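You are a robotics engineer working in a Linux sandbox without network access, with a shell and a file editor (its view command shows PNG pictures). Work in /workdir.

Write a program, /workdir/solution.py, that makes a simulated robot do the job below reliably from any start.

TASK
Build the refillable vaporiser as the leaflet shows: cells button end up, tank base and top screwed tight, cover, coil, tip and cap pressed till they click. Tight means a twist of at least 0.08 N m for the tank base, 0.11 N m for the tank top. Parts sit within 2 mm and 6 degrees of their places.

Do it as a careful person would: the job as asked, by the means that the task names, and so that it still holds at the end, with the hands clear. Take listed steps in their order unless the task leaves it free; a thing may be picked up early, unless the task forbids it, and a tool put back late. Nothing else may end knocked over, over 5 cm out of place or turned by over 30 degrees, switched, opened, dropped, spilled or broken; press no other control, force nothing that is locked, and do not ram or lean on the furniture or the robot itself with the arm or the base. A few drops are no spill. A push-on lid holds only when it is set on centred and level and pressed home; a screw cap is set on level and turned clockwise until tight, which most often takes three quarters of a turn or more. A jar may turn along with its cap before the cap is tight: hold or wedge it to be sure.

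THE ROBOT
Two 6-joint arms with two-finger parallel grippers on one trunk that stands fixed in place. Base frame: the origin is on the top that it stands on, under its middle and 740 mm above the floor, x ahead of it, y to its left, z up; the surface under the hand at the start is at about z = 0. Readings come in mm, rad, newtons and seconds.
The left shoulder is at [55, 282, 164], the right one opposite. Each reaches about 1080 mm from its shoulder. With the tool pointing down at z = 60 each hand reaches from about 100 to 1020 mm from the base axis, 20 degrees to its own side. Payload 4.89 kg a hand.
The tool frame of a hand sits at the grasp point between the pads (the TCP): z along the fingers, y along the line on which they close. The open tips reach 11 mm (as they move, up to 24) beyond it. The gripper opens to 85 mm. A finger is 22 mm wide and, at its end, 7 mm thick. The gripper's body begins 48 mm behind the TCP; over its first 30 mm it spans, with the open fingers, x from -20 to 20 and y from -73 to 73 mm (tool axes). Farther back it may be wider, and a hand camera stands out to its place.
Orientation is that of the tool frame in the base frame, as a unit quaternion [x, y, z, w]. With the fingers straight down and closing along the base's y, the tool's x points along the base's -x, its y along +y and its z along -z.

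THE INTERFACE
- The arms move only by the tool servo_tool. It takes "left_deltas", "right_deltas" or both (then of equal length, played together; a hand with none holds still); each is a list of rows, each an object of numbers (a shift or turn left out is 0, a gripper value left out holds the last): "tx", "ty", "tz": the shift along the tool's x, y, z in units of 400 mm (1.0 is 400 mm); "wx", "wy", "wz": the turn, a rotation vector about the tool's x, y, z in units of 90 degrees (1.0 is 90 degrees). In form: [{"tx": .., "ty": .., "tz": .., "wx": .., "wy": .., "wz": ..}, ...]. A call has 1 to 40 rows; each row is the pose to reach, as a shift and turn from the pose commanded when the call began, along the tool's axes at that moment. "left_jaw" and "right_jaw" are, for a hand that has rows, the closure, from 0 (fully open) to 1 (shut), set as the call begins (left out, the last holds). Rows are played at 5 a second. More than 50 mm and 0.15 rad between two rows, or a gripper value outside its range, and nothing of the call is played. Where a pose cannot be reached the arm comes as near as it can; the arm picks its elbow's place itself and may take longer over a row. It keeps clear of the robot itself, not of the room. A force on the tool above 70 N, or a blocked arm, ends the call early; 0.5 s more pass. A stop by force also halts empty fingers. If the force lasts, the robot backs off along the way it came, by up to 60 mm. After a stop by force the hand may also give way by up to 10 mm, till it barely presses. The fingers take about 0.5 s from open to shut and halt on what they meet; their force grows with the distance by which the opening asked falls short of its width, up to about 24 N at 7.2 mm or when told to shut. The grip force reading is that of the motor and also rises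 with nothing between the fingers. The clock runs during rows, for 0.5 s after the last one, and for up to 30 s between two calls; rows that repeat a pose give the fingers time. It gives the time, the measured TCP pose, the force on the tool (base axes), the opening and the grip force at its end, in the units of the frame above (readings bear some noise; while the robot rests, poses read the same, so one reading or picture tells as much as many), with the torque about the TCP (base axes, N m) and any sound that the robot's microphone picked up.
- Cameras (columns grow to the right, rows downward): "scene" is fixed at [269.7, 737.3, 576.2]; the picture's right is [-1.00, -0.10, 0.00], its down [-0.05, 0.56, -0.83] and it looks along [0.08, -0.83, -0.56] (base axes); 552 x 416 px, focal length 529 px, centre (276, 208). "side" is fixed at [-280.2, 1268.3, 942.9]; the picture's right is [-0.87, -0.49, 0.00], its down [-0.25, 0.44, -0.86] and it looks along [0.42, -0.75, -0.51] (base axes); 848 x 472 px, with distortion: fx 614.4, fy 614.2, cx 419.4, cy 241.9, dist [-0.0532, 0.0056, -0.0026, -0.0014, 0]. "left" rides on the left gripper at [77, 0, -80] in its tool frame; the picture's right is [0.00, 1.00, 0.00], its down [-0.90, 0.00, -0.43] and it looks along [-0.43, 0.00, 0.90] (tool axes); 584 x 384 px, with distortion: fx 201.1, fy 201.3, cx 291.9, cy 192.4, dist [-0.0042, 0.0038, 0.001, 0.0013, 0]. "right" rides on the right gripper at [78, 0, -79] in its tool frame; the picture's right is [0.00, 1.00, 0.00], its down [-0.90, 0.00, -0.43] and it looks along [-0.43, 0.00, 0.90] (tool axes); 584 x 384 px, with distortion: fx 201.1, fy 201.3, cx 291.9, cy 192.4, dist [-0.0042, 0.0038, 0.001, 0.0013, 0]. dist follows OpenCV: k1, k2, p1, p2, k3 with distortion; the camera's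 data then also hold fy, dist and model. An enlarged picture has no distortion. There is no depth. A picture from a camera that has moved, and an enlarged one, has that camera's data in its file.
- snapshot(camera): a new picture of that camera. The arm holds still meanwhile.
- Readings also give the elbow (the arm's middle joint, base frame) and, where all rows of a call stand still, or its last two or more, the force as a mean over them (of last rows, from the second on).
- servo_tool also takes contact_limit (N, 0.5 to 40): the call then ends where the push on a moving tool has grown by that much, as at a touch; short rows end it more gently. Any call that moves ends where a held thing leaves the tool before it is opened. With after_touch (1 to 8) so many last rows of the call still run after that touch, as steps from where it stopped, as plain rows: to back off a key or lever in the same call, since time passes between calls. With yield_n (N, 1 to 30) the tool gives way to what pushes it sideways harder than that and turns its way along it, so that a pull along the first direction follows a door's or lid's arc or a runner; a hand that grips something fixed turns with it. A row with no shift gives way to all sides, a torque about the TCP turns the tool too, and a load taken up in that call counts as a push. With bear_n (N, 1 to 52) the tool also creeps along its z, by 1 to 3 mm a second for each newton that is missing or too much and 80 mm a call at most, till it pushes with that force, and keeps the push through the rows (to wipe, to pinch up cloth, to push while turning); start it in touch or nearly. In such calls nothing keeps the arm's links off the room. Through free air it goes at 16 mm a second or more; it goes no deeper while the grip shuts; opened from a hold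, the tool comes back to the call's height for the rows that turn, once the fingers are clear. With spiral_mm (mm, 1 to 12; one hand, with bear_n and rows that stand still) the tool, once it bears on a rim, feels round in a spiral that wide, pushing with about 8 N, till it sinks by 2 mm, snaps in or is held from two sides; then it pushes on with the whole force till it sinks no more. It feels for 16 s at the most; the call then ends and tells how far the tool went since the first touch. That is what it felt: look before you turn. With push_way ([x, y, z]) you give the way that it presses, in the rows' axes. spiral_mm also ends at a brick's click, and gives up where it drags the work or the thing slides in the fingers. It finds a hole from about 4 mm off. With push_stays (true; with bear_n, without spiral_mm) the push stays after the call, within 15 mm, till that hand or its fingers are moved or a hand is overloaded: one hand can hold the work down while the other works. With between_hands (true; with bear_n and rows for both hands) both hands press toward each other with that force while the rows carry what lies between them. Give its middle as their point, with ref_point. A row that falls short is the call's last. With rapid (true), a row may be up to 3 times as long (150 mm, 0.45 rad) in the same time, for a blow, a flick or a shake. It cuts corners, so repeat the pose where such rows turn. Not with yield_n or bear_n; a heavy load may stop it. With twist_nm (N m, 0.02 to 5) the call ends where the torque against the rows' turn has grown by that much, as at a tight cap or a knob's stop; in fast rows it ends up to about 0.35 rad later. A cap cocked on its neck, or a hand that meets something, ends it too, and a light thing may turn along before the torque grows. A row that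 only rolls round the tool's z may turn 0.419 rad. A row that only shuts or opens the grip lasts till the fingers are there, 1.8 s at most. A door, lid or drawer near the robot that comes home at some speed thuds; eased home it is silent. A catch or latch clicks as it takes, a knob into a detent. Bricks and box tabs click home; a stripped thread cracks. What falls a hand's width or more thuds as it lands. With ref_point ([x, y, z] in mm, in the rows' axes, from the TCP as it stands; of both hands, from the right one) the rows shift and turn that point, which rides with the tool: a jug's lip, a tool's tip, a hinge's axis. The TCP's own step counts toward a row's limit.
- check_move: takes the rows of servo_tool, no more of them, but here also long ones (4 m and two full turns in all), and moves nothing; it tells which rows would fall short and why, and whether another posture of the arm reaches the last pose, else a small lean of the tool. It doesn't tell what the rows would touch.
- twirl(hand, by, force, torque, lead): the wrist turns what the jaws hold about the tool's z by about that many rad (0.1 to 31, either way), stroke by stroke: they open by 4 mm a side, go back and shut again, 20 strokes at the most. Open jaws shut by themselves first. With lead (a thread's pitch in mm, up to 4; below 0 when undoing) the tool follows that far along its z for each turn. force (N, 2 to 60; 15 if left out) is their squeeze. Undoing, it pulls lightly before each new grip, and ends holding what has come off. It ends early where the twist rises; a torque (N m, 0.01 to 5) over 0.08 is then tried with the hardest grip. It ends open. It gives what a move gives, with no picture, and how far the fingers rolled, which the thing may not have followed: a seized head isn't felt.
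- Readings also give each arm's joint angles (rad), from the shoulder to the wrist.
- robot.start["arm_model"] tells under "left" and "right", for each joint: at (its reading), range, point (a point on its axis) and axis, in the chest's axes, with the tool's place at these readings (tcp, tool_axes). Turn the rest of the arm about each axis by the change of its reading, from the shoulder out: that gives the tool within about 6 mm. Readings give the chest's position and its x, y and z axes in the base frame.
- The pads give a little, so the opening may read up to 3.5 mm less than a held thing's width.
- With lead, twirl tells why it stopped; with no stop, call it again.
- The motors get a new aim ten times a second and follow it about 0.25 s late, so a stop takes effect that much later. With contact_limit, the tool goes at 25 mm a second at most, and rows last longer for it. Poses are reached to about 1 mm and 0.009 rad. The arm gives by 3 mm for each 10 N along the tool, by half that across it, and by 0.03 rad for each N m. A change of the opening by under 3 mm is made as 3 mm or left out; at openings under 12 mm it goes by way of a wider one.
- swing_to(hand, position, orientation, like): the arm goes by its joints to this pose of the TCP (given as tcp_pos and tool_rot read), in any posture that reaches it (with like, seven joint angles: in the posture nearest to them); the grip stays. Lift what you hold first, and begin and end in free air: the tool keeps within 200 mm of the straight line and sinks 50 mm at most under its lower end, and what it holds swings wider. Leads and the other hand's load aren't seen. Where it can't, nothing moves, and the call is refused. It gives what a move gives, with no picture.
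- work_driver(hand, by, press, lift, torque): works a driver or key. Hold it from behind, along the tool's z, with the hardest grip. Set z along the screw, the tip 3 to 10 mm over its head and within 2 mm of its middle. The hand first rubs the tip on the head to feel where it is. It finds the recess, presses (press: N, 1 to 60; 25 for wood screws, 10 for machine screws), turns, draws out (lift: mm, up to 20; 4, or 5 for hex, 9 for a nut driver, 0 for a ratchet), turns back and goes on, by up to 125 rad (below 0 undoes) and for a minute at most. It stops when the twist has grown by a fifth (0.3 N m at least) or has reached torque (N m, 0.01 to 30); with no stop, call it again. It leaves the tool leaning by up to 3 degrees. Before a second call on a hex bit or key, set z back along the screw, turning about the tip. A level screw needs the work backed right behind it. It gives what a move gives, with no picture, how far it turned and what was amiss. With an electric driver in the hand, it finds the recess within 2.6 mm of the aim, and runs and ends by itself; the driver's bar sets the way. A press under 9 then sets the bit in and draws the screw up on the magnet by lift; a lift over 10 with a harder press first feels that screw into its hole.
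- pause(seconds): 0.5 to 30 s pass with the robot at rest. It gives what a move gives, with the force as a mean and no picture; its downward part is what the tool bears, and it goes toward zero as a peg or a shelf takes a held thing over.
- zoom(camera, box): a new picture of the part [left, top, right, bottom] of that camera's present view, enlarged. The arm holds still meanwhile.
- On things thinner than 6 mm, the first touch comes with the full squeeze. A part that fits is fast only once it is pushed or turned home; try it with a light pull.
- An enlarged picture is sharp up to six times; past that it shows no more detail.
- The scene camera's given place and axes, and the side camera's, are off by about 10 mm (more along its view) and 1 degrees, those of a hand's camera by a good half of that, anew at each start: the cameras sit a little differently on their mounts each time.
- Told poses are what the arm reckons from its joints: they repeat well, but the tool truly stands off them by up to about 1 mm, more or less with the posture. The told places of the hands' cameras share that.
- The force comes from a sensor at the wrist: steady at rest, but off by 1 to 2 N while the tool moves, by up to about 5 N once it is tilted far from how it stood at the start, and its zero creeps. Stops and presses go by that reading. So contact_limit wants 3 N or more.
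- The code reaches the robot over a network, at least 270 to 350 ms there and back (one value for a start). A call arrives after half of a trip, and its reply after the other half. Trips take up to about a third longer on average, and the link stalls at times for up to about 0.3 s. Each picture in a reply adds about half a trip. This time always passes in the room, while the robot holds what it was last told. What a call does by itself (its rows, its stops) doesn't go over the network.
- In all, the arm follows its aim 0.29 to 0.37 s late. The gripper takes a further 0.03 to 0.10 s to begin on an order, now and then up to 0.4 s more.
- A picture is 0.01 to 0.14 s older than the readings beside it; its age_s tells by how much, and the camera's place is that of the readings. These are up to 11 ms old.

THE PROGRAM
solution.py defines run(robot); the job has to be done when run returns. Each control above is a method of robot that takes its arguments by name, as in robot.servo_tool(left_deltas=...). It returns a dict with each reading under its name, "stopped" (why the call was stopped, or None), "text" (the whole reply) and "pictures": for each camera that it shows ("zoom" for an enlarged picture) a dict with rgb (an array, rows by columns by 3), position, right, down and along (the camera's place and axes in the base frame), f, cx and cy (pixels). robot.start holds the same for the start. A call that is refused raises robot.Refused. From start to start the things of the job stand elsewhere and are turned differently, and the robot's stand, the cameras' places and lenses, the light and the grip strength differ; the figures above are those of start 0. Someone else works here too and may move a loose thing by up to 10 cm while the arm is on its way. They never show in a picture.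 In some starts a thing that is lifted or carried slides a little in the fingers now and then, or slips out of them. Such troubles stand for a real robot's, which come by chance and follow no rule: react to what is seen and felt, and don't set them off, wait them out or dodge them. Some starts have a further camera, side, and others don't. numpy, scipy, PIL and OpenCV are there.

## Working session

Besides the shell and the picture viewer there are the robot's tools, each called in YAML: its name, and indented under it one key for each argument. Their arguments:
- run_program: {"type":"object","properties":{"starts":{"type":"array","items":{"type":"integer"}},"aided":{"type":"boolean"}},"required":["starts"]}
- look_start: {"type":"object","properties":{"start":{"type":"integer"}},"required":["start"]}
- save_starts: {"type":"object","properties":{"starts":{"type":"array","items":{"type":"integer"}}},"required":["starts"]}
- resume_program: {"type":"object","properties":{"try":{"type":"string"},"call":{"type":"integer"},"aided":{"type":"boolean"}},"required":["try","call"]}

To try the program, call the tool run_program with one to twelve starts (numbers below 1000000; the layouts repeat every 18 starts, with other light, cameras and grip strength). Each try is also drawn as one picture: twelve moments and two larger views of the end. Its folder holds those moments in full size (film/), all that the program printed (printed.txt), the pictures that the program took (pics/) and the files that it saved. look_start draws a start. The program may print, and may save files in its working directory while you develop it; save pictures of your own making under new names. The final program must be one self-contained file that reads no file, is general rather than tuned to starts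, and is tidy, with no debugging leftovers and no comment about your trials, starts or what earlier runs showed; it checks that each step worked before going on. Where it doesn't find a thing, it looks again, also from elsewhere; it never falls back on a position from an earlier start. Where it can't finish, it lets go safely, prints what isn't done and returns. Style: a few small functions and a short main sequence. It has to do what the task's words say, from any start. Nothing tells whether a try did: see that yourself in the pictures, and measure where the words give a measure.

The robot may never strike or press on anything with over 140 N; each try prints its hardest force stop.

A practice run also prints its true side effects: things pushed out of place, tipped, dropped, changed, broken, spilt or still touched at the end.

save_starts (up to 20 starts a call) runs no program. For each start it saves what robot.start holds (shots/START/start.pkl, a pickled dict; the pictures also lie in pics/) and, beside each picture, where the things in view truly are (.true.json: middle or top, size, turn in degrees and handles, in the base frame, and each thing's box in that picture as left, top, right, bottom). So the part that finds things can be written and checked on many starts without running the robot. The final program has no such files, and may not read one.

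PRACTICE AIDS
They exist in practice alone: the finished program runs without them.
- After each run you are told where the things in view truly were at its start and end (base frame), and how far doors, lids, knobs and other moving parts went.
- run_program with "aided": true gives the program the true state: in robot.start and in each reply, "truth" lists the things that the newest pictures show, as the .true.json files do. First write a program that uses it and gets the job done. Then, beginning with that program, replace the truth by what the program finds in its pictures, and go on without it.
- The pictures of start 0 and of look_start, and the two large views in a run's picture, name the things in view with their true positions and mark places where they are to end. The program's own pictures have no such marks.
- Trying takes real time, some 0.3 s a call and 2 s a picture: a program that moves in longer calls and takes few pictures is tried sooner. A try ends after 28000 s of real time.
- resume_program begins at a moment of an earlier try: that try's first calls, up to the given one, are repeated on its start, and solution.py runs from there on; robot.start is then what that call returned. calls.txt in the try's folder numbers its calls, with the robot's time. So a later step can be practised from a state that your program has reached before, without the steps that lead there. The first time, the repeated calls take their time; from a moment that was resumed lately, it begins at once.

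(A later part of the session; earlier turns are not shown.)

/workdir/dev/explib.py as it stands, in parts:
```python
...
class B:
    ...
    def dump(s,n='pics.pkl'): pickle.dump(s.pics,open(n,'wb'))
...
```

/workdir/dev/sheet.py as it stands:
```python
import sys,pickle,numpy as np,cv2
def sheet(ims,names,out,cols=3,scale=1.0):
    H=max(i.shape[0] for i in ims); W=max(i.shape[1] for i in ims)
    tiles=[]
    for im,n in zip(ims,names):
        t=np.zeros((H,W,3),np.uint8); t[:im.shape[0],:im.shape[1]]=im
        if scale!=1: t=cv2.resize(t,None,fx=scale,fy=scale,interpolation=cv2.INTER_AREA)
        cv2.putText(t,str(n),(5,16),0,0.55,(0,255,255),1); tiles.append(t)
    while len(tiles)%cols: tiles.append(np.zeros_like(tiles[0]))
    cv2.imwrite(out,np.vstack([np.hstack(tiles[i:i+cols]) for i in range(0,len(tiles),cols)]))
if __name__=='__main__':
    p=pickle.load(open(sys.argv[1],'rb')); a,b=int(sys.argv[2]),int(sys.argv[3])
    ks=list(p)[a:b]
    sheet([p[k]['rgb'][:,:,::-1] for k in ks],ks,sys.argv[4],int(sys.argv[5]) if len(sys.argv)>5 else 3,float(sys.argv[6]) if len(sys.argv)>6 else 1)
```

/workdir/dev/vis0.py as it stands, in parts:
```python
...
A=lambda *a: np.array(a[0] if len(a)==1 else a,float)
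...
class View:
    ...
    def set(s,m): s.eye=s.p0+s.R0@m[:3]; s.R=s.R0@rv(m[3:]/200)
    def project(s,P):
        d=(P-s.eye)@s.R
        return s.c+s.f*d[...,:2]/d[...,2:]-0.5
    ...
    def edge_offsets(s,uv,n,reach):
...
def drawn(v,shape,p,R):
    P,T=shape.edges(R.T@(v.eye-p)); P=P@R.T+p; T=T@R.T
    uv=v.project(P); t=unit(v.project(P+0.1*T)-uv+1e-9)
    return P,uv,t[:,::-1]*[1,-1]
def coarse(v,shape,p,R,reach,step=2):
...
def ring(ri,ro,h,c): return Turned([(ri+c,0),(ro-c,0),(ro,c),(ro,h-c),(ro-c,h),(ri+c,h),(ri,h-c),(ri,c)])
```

run_program:
  starts: [2]
  aided: true

```text
start 2: the program ran to its end; ended at 449 s after 228 calls; force stops 0; side effects: none; picture: runs/006_start2/film.png
truly, at the start (base frame, mm): vaporiser body middle [256.0, 112.0, 38.0], turned -58.0 degrees; battery cell middle [272.0, 200.0, 33.0], turned 115.0 degrees; battery cell middle [408.0, 95.0, 33.0], turned -95.0 degrees; air ring middle [334.0, -79.0, 17.0], turned -90.0 degrees; seal ring middle [334.0, -131.0, 16.0], turned -90.0 degrees; tank tube middle [470.0, 67.0, 13.0], turned -39.0 degrees; cell cover middle [447.0, -12.0, 8.0], turned 94.0 degrees; tank base middle [353.0, -220.0, 15.0], turned -71.0 degrees; heating coil middle [300.0, 27.0, 6.0], turned -60.0 degrees; tank top middle [574.0, -209.0, 12.0], turned -86.0 degrees; drip tip middle [364.0, 141.0, 8.0], turned -123.0 degrees; dust cap middle [274.0, -237.0, 7.0], turned 28.0 degrees; leaflet middle [614.0, 41.0, 133.0], turned -89.0 degrees; dosing plunger middle [384.0, 406.0, 63.0], turned -90.0 degrees; dosing plunger middle [384.0, 450.0, 63.0], turned -90.0 degrees; dosing plunger middle [384.0, 494.0, 63.0], turned -90.0 degrees
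truly, at the end (base frame, mm): vaporiser body middle [256.0, 112.0, 38.0], turned -58.0 degrees; battery cell middle [271.0, 200.0, 33.0], turned 115.0 degrees; battery cell middle [404.0, 136.0, 9.0], turned -174.0 degrees; air ring middle [334.0, -79.0, 17.0], turned -90.0 degrees; seal ring middle [328.0, -129.0, 14.0], turned -85.0 degrees; tank tube middle [469.0, 67.0, 13.0], turned -38.0 degrees; cell cover middle [446.0, -8.0, 8.0], turned 94.0 degrees; tank base middle [324.0, -177.0, 17.0], turned 132.0 degrees; heating coil middle [300.0, 27.0, 6.0], turned -60.0 degrees; tank top middle [574.0, -209.0, 12.0], turned -86.0 degrees; drip tip middle [364.0, 141.0, 8.0], turned -123.0 degrees; dust cap middle [275.0, -237.0, 7.0], turned 27.0 degrees; dosing plunger middle [384.0, 406.0, 63.0], turned -90.0 degrees; leaflet middle [614.0, 41.0, 133.0], turned -89.0 degrees; dosing plunger middle [384.0, 450.0, 63.0], turned -90.0 degrees; dosing plunger middle [384.0, 494.0, 63.0], turned -90.0 degrees
.1 stop None
 t 270.5 p [331.1, 11.5, 226.8] q [-0.578, 0.579, 0.405, 0.408] F [-1.4, 0.4, 4.4] T [-0.59, -0.06, -0.2] w 85.3 gf 0.1 stop None
down t 287.2 p [333.8, -130.5, 44.0] q [0.003, 1.0, 0.001, -0.001] F [0.2, 0.3, -0.1] T [-0.02, 0.04, 0.02] w 21.6 gf 0.5 stop stopped in row 2 (left hand): the force on the tool changed by as much as was asked; the commanded pose now lies on the row's line, as far along as the tool got
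tank tube t 300.2 p [469.3, 67.3, 40.0] q [0.708, 0.706, -0.001, -0.001] F [0.0, 0.1, -0.2] T [-0.02, 0.02, 0.02] w 27.9 gf 42.8 stop None
up t 304.4 p [329.6, 99.5, 199.0] q [0.705, 0.709, 0.002, -0.002] F [-0.2, -0.8, -0.8] T [0.13, -0.01, 0.01] w 27.9 gf 43.6 stop None
 t 310.7 p [329.5, 11.1, 227.0] q [-0.579, 0.58, 0.404, 0.406] F [-1.0, 0.4, 4.1] T [-0.56, -0.02, -0.14] w 85.3 gf 0.2 stop None
down t 326.0 p [469.1, 67.3, 39.9] q [0.706, 0.708, -0.002, 0.0] F [-0.2, 0.0, 0.4] T [-0.02, 0.01, 0.02] w 27.9 gf 43.3 stop stopped in row 2 (left hand): the force on the tool changed by as much as was asked; the commanded pose now lies on the row's line, as far along as the tool got
tank top t 338.4 p [574.2, -209.0, 40.7] q [0.708, 0.706, 0.002, -0.001] F [-0.4, 0.1, 0.2] T [0.0, -0.04, 0.02] w 30.0 gf 44.3 stop None
up t 343.9 p [330.8, 100.3, 199.9] q [0.708, 0.706, -0.001, 0.001] F [0.0, -0.1, -1.1] T [0.03, 0.01, 0.02] w 30.0 gf 44.1 stop None
 t 350.1 p [329.6, 11.1, 226.1] q [-0.58, 0.581, 0.405, 0.402] F [-0.7, 0.4, 3.5] T [-0.47, -0.03, -0.12] w 85.3 gf 0.1 stop None
down t 366.7 p [574.0, -208.9, 40.7] q [0.708, 0.707, -0.001, -0.001] F [-0.5, -0.2, 0.5] T [0.03, -0.04, 0.04] w 30.0 gf 43.7 stop stopped in row 2 (left hand): the force on the tool changed by as much as was asked; the commanded pose now lies on the row's line, as far along as the tool got
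dust cap t 378.1 p [274.3, -237.1, 33.4] q [0.5, 0.866, -0.001, -0.001] F [-1.0, 0.6, 1.9] T [-0.02, -0.04, 0.0] w 15.1 gf 7.4 stop None
up t 383.4 p [330.5, 99.7, 200.2] q [0.706, 0.708, 0.002, 0.0] F [-0.3, -0.3, -0.5] T [0.03, -0.03, 0.03] w 15.1 gf 7.2 stop None
 t 389.6 p [329.6, 11.3, 227.7] q [-0.581, 0.581, 0.404, 0.403] F [-0.6, 1.0, 4.2] T [-0.58, -0.01, -0.09] w 85.3 gf 0.1 stop None
down t 405.7 p [274.8, -237.2, 33.6] q [0.501, 0.865, 0.001, 0.0] F [-0.8, 0.3, 0.5] T [0.04, -0.05, 0.02] w 15.1 gf 7.8 stop stopped in row 2 (left hand): the force on the tool changed by as much as was asked; the commanded pose now lies on the row's line, as far along as the tool got
```

```bash
cd /workdir; cut -c1-190 runs/006_start2/printed.txt | grep -v '^ t' | head -52; python3 - <<'E'
import pickle,sys
sys.path.insert(0,'dev')
from sheet import sheet
p=pickle.load(open('runs/006_start2/pics.pkl','rb'))
ks=[k for k in p if k.endswith(('own','side','under'))]
sheet([p[k]['rgb'][:,:,::-1] for k in ks],ks,'pics/a.png',6,0.56)
E
```

```text
(0, 0, 0) t 61.1 p [299.5, 49.8, 201.2] q [0.501, 0.866, 0.0, -0.004] F [0.3, -0.4, -0.7] T [0.07, 0.05, 0.01] w 85.3 gf 0.0 stop None
   pause t 62.4 p [299.5, 49.8, 201.2] q [0.501, 0.866, 0.0, -0.004] F [0.3, 0.0, -0.9] T [0.01, 0.05, 0.01] w 85.3 gf 0.1 stop None
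(0.3, 0, 0) t 63.7 p [299.5, 49.8, 201.3] q [0.501, 0.866, 0.0, -0.004] F [0.4, -0.1, -0.7] T [0.01, 0.06, 0.01] w 85.3 gf 0.1 stop None
   pause t 65.0 p [299.5, 49.8, 201.3] q [0.501, 0.866, 0.0, -0.004] F [0.1, -0.3, -1.1] T [0.05, 0.02, 0.01] w 85.3 gf 0.0 stop None
(0.3, 0, 0) t 66.3 p [300.6, 50.2, 200.9] q [0.501, 0.866, 0.0, -0.004] F [0.1, 0.0, 0.0] T [0.01, 0.02, 0.01] w 85.3 gf 0.1 stop None
   pause t 67.7 p [300.6, 50.2, 200.9] q [0.501, 0.866, 0.0, -0.004] F [0.2, -0.3, -0.1] T [0.03, 0.04, 0.01] w 85.3 gf 0.0 stop None
(-0.3, 0, 0) t 69.0 p [299.5, 49.9, 201.2] q [0.501, 0.866, 0.0, -0.004] F [0.3, -0.2, -0.4] T [0.04, 0.06, 0.0] w 85.3 gf 0.0 stop None
   pause t 70.3 p [299.6, 49.9, 201.2] q [0.501, 0.866, 0.0, -0.004] F [0.4, 0.1, -0.1] T [-0.01, 0.07, 0.0] w 85.3 gf 0.0 stop None
(0, 0.5, 0) t 71.6 p [299.5, 49.9, 201.2] q [0.501, 0.866, 0.0, -0.004] F [0.0, 0.1, -0.2] T [-0.01, 0.02, 0.01] w 85.3 gf 0.1 stop None
   pause t 72.9 p [299.5, 49.9, 201.2] q [0.501, 0.866, 0.0, -0.004] F [0.6, -0.1, -0.5] T [0.02, 0.1, 0.01] w 85.3 gf 0.1 stop None
(0, -0.5, 0) t 74.2 p [299.5, 49.9, 201.2] q [0.501, 0.866, 0.0, -0.004] F [0.2, -0.4, 0.0] T [0.06, 0.04, 0.01] w 85.3 gf 0.0 stop None
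   pause t 75.5 p [299.6, 49.9, 201.2] q [0.501, 0.866, 0.0, -0.004] F [0.4, -0.1, -0.4] T [0.01, 0.08, 0.0] w 85.3 gf 0.0 stop None
(0, 0, -1) t 76.8 p [299.7, 49.9, 200.2] q [0.501, 0.866, 0.0, -0.004] F [0.0, -0.4, 0.1] T [0.06, 0.03, 0.01] w 85.3 gf 0.0 stop None
   pause t 78.1 p [299.7, 49.9, 200.2] q [0.501, 0.866, 0.0, -0.004] F [0.2, -0.2, 0.2] T [0.04, 0.06, 0.0] w 85.3 gf 0.0 stop None
(0, 0, -20) t 79.4 p [299.6, 49.9, 179.7] q [0.501, 0.866, 0.0, -0.004] F [0.2, -0.3, -0.2] T [0.02, 0.06, 0.02] w 85.3 gf 0.1 stop None
   pause t 80.7 p [299.5, 49.9, 179.8] q [0.501, 0.866, 0.0, -0.004] F [0.2, -0.1, -0.3] T [0.0, 0.05, 0.02] w 85.3 gf 0.0 stop None
(0, 0, 20) t 82.0 p [299.3, 50.1, 199.9] q [0.501, 0.866, 0.0, -0.004] F [0.3, 0.2, -0.9] T [-0.04, 0.07, -0.02] w 85.3 gf 0.1 stop None
   pause t 83.3 p [299.3, 50.1, 199.7] q [0.501, 0.866, 0.0, -0.004] F [0.4, -0.1, -0.7] T [0.0, 0.07, -0.02] w 85.3 gf 0.0 stop None
(30, 0, 0) t 84.7 p [329.8, 49.9, 199.7] q [0.501, 0.866, 0.0, -0.004] F [-0.7, -0.3, 0.1] T [0.03, -0.08, 0.0] w 85.3 gf 0.1 stop None
   pause t 86.0 p [329.7, 49.8, 199.8] q [0.501, 0.866, 0.0, -0.004] F [-1.1, -0.2, 0.0] T [0.01, -0.14, 0.0] w 85.3 gf 0.1 stop None
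(-30, 0, 0) t 87.2 p [299.8, 50.1, 200.0] q [0.501, 0.866, 0.0, -0.003] F [0.0, 0.1, -0.3] T [-0.01, 0.01, 0.0] w 85.3 gf 0.0 stop None
   pause t 88.6 p [299.9, 50.1, 199.9] q [0.501, 0.866, 0.0, -0.004] F [0.2, 0.0, -0.3] T [0.01, 0.04, 0.0] w 85.3 gf 0.0 stop None
battery cell t 103.8 p [271.7, 200.1, 74.3] q [0.502, 0.865, 0.002, 0.001] F [0.1, -0.1, 0.6] T [0.01, 0.09, 0.02] w 18.1 gf 33.3 stop None
up t 108.0 p [330.2, 98.9, 199.1] q [0.708, 0.706, -0.001, -0.002] F [-0.3, -0.1, -0.7] T [0.01, -0.01, 0.01] w 18.1 gf 33.3 stop None
down t 129.6 p [271.8, 200.1, 74.3] q [0.501, 0.866, -0.002, 0.001] F [0.1, 0.0, 0.6] T [-0.02, -0.02, 0.02] w 18.1 gf 33.0 stop stopped in row 2 (left hand): the force on the tool changed b
cell cover t 141.3 p [447.0, -12.3, 31.9] q [0.681, 0.732, -0.001, -0.001] F [-0.5, -0.4, 0.1] T [0.06, -0.04, 0.02] w 31.9 gf 44.3 stop None
up t 145.7 p [329.9, 100.0, 198.7] q [0.706, 0.708, 0.001, 0.0] F [-0.5, -0.7, -0.2] T [0.1, -0.05, 0.02] w 31.9 gf 44.1 stop None
down t 167.4 p [446.7, -11.9, 31.6] q [0.684, 0.73, 0.0, -0.001] F [0.3, 0.1, 0.0] T [0.0, 0.04, 0.03] w 31.9 gf 44.5 stop stopped in row 2 (left hand): the force on the tool changed by as m
tank base t 178.4 p [353.1, -220.5, 31.9] q [0.501, 0.866, -0.001, 0.002] F [0.2, -0.1, 0.2] T [0.01, 0.03, 0.01] w 29.6 gf 43.8 stop None
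up t 183.6 p [329.7, 100.1, 199.6] q [0.708, 0.706, -0.001, 0.003] F [-0.4, -0.5, -0.1] T [0.09, -0.04, 0.0] w 21.6 gf 0.1 stop None
down t 205.9 p [353.2, -220.7, 29.8] q [0.498, 0.867, 0.002, 0.001] F [-0.1, -0.2, 0.1] T [0.03, 0.0, 0.03] w 21.6 gf 0.0 stop None
air ring t 218.3 p [334.1, -79.2, 41.3] q [0.0, 1.0, 0.0, 0.0] F [0.3, -0.2, 0.3] T [0.04, 0.05, 0.02] w 30.4 gf 44.1 stop None
up t 224.3 p [330.0, 100.6, 200.7] q [0.706, 0.708, 0.003, 0.0] F [-0.1, -0.9, -0.8] T [0.13, 0.01, 0.01] w 30.4 gf 44.0 stop None
down t 247.4 p [334.4, -78.7, 41.3] q [0.001, 1.0, 0.001, -0.002] F [0.3, -0.5, 0.9] T [0.06, 0.04, 0.02] w 30.4 gf 43.8 stop stopped in row 2 (left hand): the force on the tool changed by a
seal ring t 258.1 p [333.8, -131.1, 43.6] q [-0.003, 1.0, -0.002, -0.001] F [-1.0, 0.9, 8.8] T [0.05, -0.08, 0.01] w 21.2 gf 0.0 stop None
up t 264.1 p [330.0, 99.8, 200.4] q [0.707, 0.707, 0.003, 0.001] F [-0.5, -0.3, -0.4] T [0.05, -0.06, 0.01] w 21.2 gf 0.1 stop None
down t 287.2 p [333.8, -130.5, 44.0] q [0.003, 1.0, 0.001, -0.001] F [0.2, 0.3, -0.1] T [-0.02, 0.04, 0.02] w 21.6 gf 0.5 stop stopped in row 2 (left hand): the force on the tool changed by 
tank tube t 300.2 p [469.3, 67.3, 40.0] q [0.708, 0.706, -0.001, -0.001] F [0.0, 0.1, -0.2] T [-0.02, 0.02, 0.02] w 27.9 gf 42.8 stop None
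up t 304.4 p [329.6, 99.5, 199.0] q [0.705, 0.709, 0.002, -0.002] F [-0.2, -0.8, -0.8] T [0.13, -0.01, 0.01] w 27.9 gf 43.6 stop None
down t 326.0 p [469.1, 67.3, 39.9] q [0.706, 0.708, -0.002, 0.0] F [-0.2, 0.0, 0.4] T [-0.02, 0.01, 0.02] w 27.9 gf 43.3 stop stopped in row 2 (left hand): the force on the tool changed by a
tank top t 338.4 p [574.2, -209.0, 40.7] q [0.708, 0.706, 0.002, -0.001] F [-0.4, 0.1, 0.2] T [0.0, -0.04, 0.02] w 30.0 gf 44.3 stop None
up t 343.9 p [330.8, 100.3, 199.9] q [0.708, 0.706, -0.001, 0.001] F [0.0, -0.1, -1.1] T [0.03, 0.01, 0.02] w 30.0 gf 44.1 stop None
down t 366.7 p [574.0, -208.9, 40.7] q [0.708, 0.707, -0.001, -0.001] F [-0.5, -0.2, 0.5] T [0.03, -0.04, 0.04] w 30.0 gf 43.7 stop stopped in row 2 (left hand): the force on the tool change
dust cap t 378.1 p [274.3, -237.1, 33.4] q [0.5, 0.866, -0.001, -0.001] F [-1.0, 0.6, 1.9] T [-0.02, -0.04, 0.0] w 15.1 gf 7.4 stop None
up t 383.4 p [330.5, 99.7, 200.2] q [0.706, 0.708, 0.002, 0.0] F [-0.3, -0.3, -0.5] T [0.03, -0.03, 0.03] w 15.1 gf 7.2 stop None
down t 405.7 p [274.8, -237.2, 33.6] q [0.501, 0.865, 0.001, 0.0] F [-0.8, 0.3, 0.5] T [0.04, -0.05, 0.02] w 15.1 gf 7.8 stop stopped in row 2 (left hand): the force on the tool changed by a
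```

View /workdir/pics/a.png

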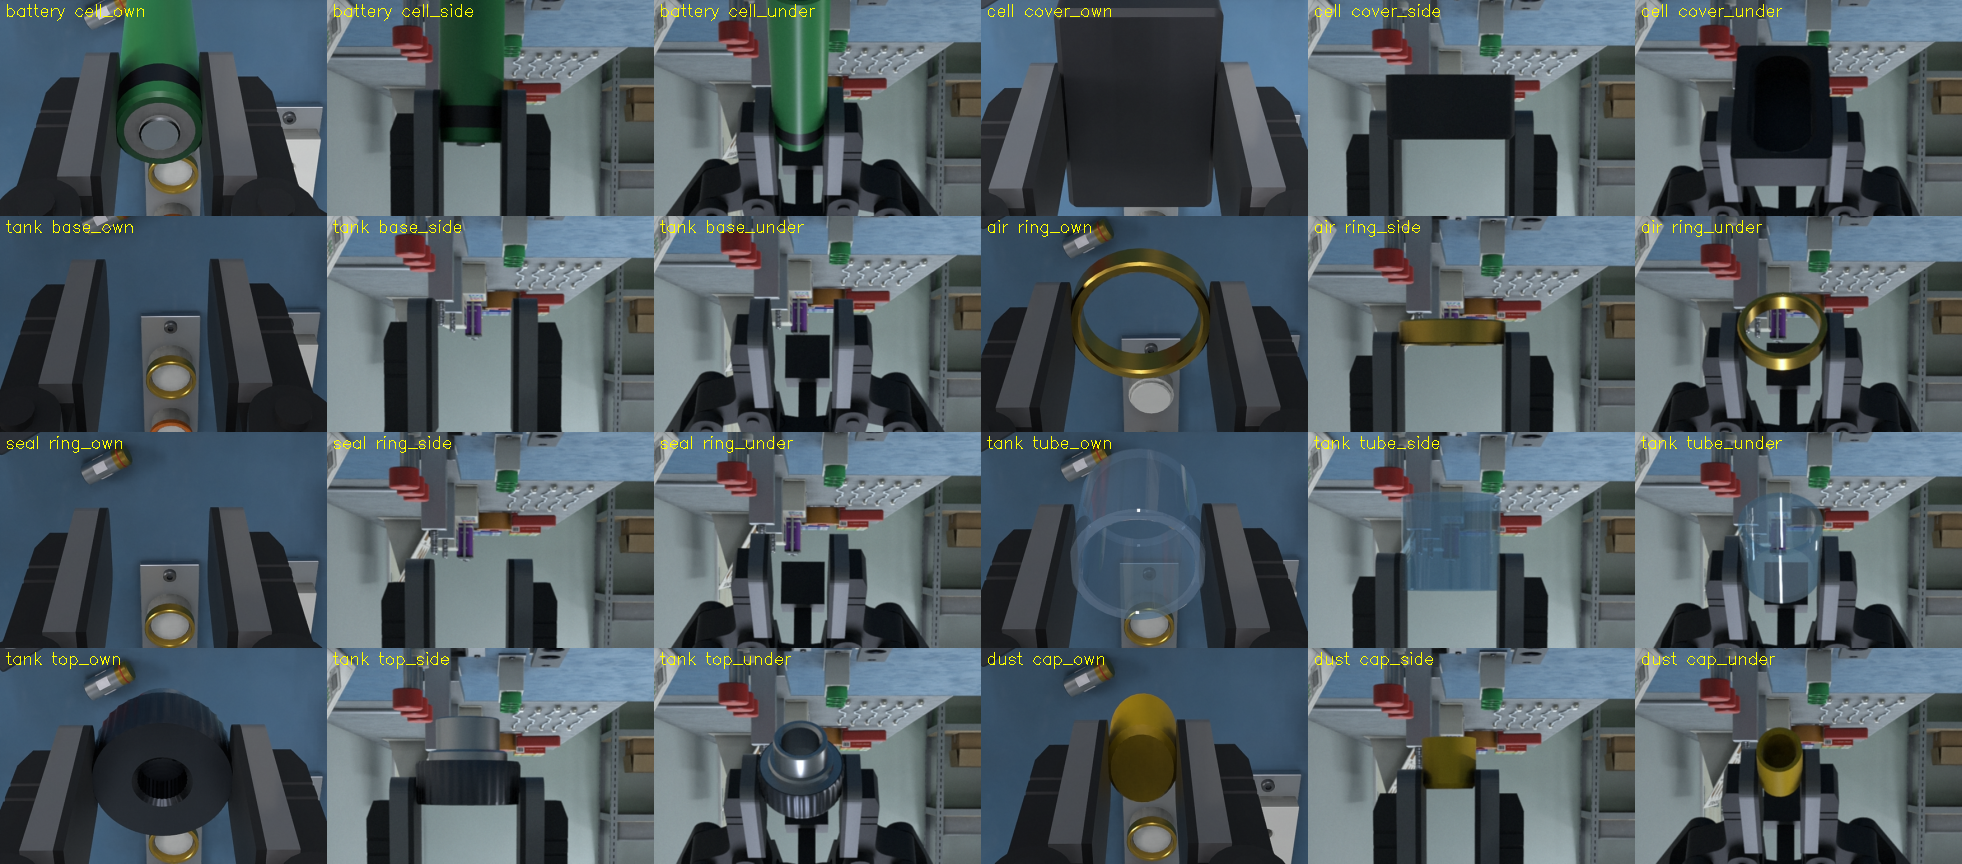

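```bash
cd /workdir
cat >> dev/vis0.py <<'E'
from scipy.optimize import least_squares
I=np.eye(3)
_a=np.radians(25.5)
NOM=np.c_[A(0,1,0),A(-np.cos(_a),0,-np.sin(_a)),A(-np.sin(_a),0,np.cos(_a))]
def tview(q,m=None):
    v=View(q); t,R=q['tcp']; v.p0=t+R@A(77,0,-80); v.R0=R@NOM; v.set(np.zeros(6) if m is None else m); return v
def calib(pics,h,air):
    vs=[tview(q) for k,q in pics.items() if k.startswith(h+'_cal')]
    shapes=[ring(11.5,14.3,3.6,.6),ring(13.1,15.3,7,.5)]; ps=[air-A(0,52,0),air]
    obs=[[v.project(coarse(v,s,p,I,40)[0]) for s,p in zip(shapes,ps)] for v in vs]
    def res0(x):
        r=[]
        for v,o in zip(vs,obs):
            v.set(x[:6]); r+=[v.project(x[6:9])-o[0],v.project(x[9:12])-o[1]]
        return np.concatenate(r)
    x=least_squares(res0,np.r_[np.zeros(6),ps[0],ps[1]],loss='soft_l1').x
    for reach in [4,3,2]:
        data=[]
        for v in vs:
            v.set(x[:6])
            for j in range(2):
                p=x[6+3*j:9+3*j]; P,uv,n=drawn(v,shapes[j],p,I); off,w=v.edge_offsets(uv,n,reach)
                data.append((v,j,P-p,uv+n*off[:,None],n,w))
        def res(x):
            r=[]
            for v,j,P,uv,n,w in data:
                v.set(x[:6]); r.append(((v.project(P+x[6+3*j:9+3*j])-uv)*n).sum(1)*w)
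            return np.concatenate(r)
        x=least_squares(res,x,loss='soft_l1').x
    return x
def rectify(v,o,ex,ey,xr,yr,s=12,gain=1.0,grid=True):
    X,Y=np.meshgrid(np.arange(xr[0],xr[1],1/s),np.arange(yr[1],yr[0],-1/s))
    uv=v.project(o+X[...,None]*ex+Y[...,None]*ey).astype('f4')
    im=cv2.remap(v.rgb[:,:,::-1].copy(),uv[...,0],uv[...,1],cv2.INTER_CUBIC)
    im=(255*(im/255.)**(1/gain)).astype('u1')
    if grid:
        for x in range(xr[0],xr[1]):
            c=int((x-xr[0])*s)
            if x%5==0: im[::6,c]=(0,255,255); cv2.putText(im,str(x),(c,im.shape[0]-4),0,.35,(0,255,255))
        for y in range(yr[0]+1,yr[1]):
            r=int((yr[1]-y)*s)
            if y%5==0: im[r,::6]=(0,255,255); cv2.putText(im,str(y),(0,r),0,.35,(0,255,255))
    return im
E
cat > dev/m1.py <<'E'
import sys,pickle; sys.path.insert(0,'dev')
from vis0 import *; from sheet import sheet
np.set_printoptions(precision=2,suppress=True,linewidth=150)
pics=pickle.load(open('runs/006_start2/pics.pkl','rb'))
M={h:calib(pics,h,A(334,-79,14)) for h in['left','right']}; print(M); pickle.dump(M,open('dev/M006.pkl','wb'))
ims=[];ks=[]
for n,z in [('battery cell',74.3),('cell cover',31.9),('air ring',41.3-14),('tank tube',40),('tank top',40.7),('dust cap',33.4)]:
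    q=pics[n+'_side']; v=tview(q,M['right'][:6]); t,R=q['other']
    o=t+R[:,2]*z-(A(0,0,-40) if n=='battery cell' else 0)
    ims.append(rectify(v,o,R[:,1],-R[:,2],(-20,20),(-5,35),14,1.6)); ks.append(n)
sheet(ims,ks,'pics/a.png',3)
ims=[];ks=[]
for n,c,yaw,r in [('heating coil',A(300,27,6),-60,6),('drip tip',A(364,141,7.5),-123,7.5)]:
    e=A(np.cos(np.radians(yaw)),np.sin(np.radians(yaw)),0)
    ims.append(rectify(tview(pics[n+'_top'],M['left'][:6]),c,np.cross(e,[0,0,1]),e,(-20,20),(-20,20),14,1.2)); ks.append(n)
e=A(np.cos(np.radians(-58)),np.sin(np.radians(-58)),0)
for z in [60,76]:
    ims.append(rectify(tview(pics['body0'],M['left'][:6]),A(256,112,z),e,np.cross([0,0,1],e),(-45,45),(-20,20),11,1.2)); ks.append(z)
cv2.imwrite('pics/b.png',np.vstack([np.pad(np.hstack(ims[:2]),((0,0),(0,860),(0,0))),np.hstack(ims[2:])]))
E
python3 dev/m1.py
```

```text
{'left': array([   1.21,    0.67,    5.07,   -0.99,   -0.37,    1.07,  334.1 , -130.99,   13.94,  334.08,  -78.87,   13.01]), 'right': array([   5.75,   -2.7 ,   -3.76,   -0.29,    0.2 ,   -0.63,  333.94, -131.02,   14.65,  334.01,  -78.91,   14.07])}
```

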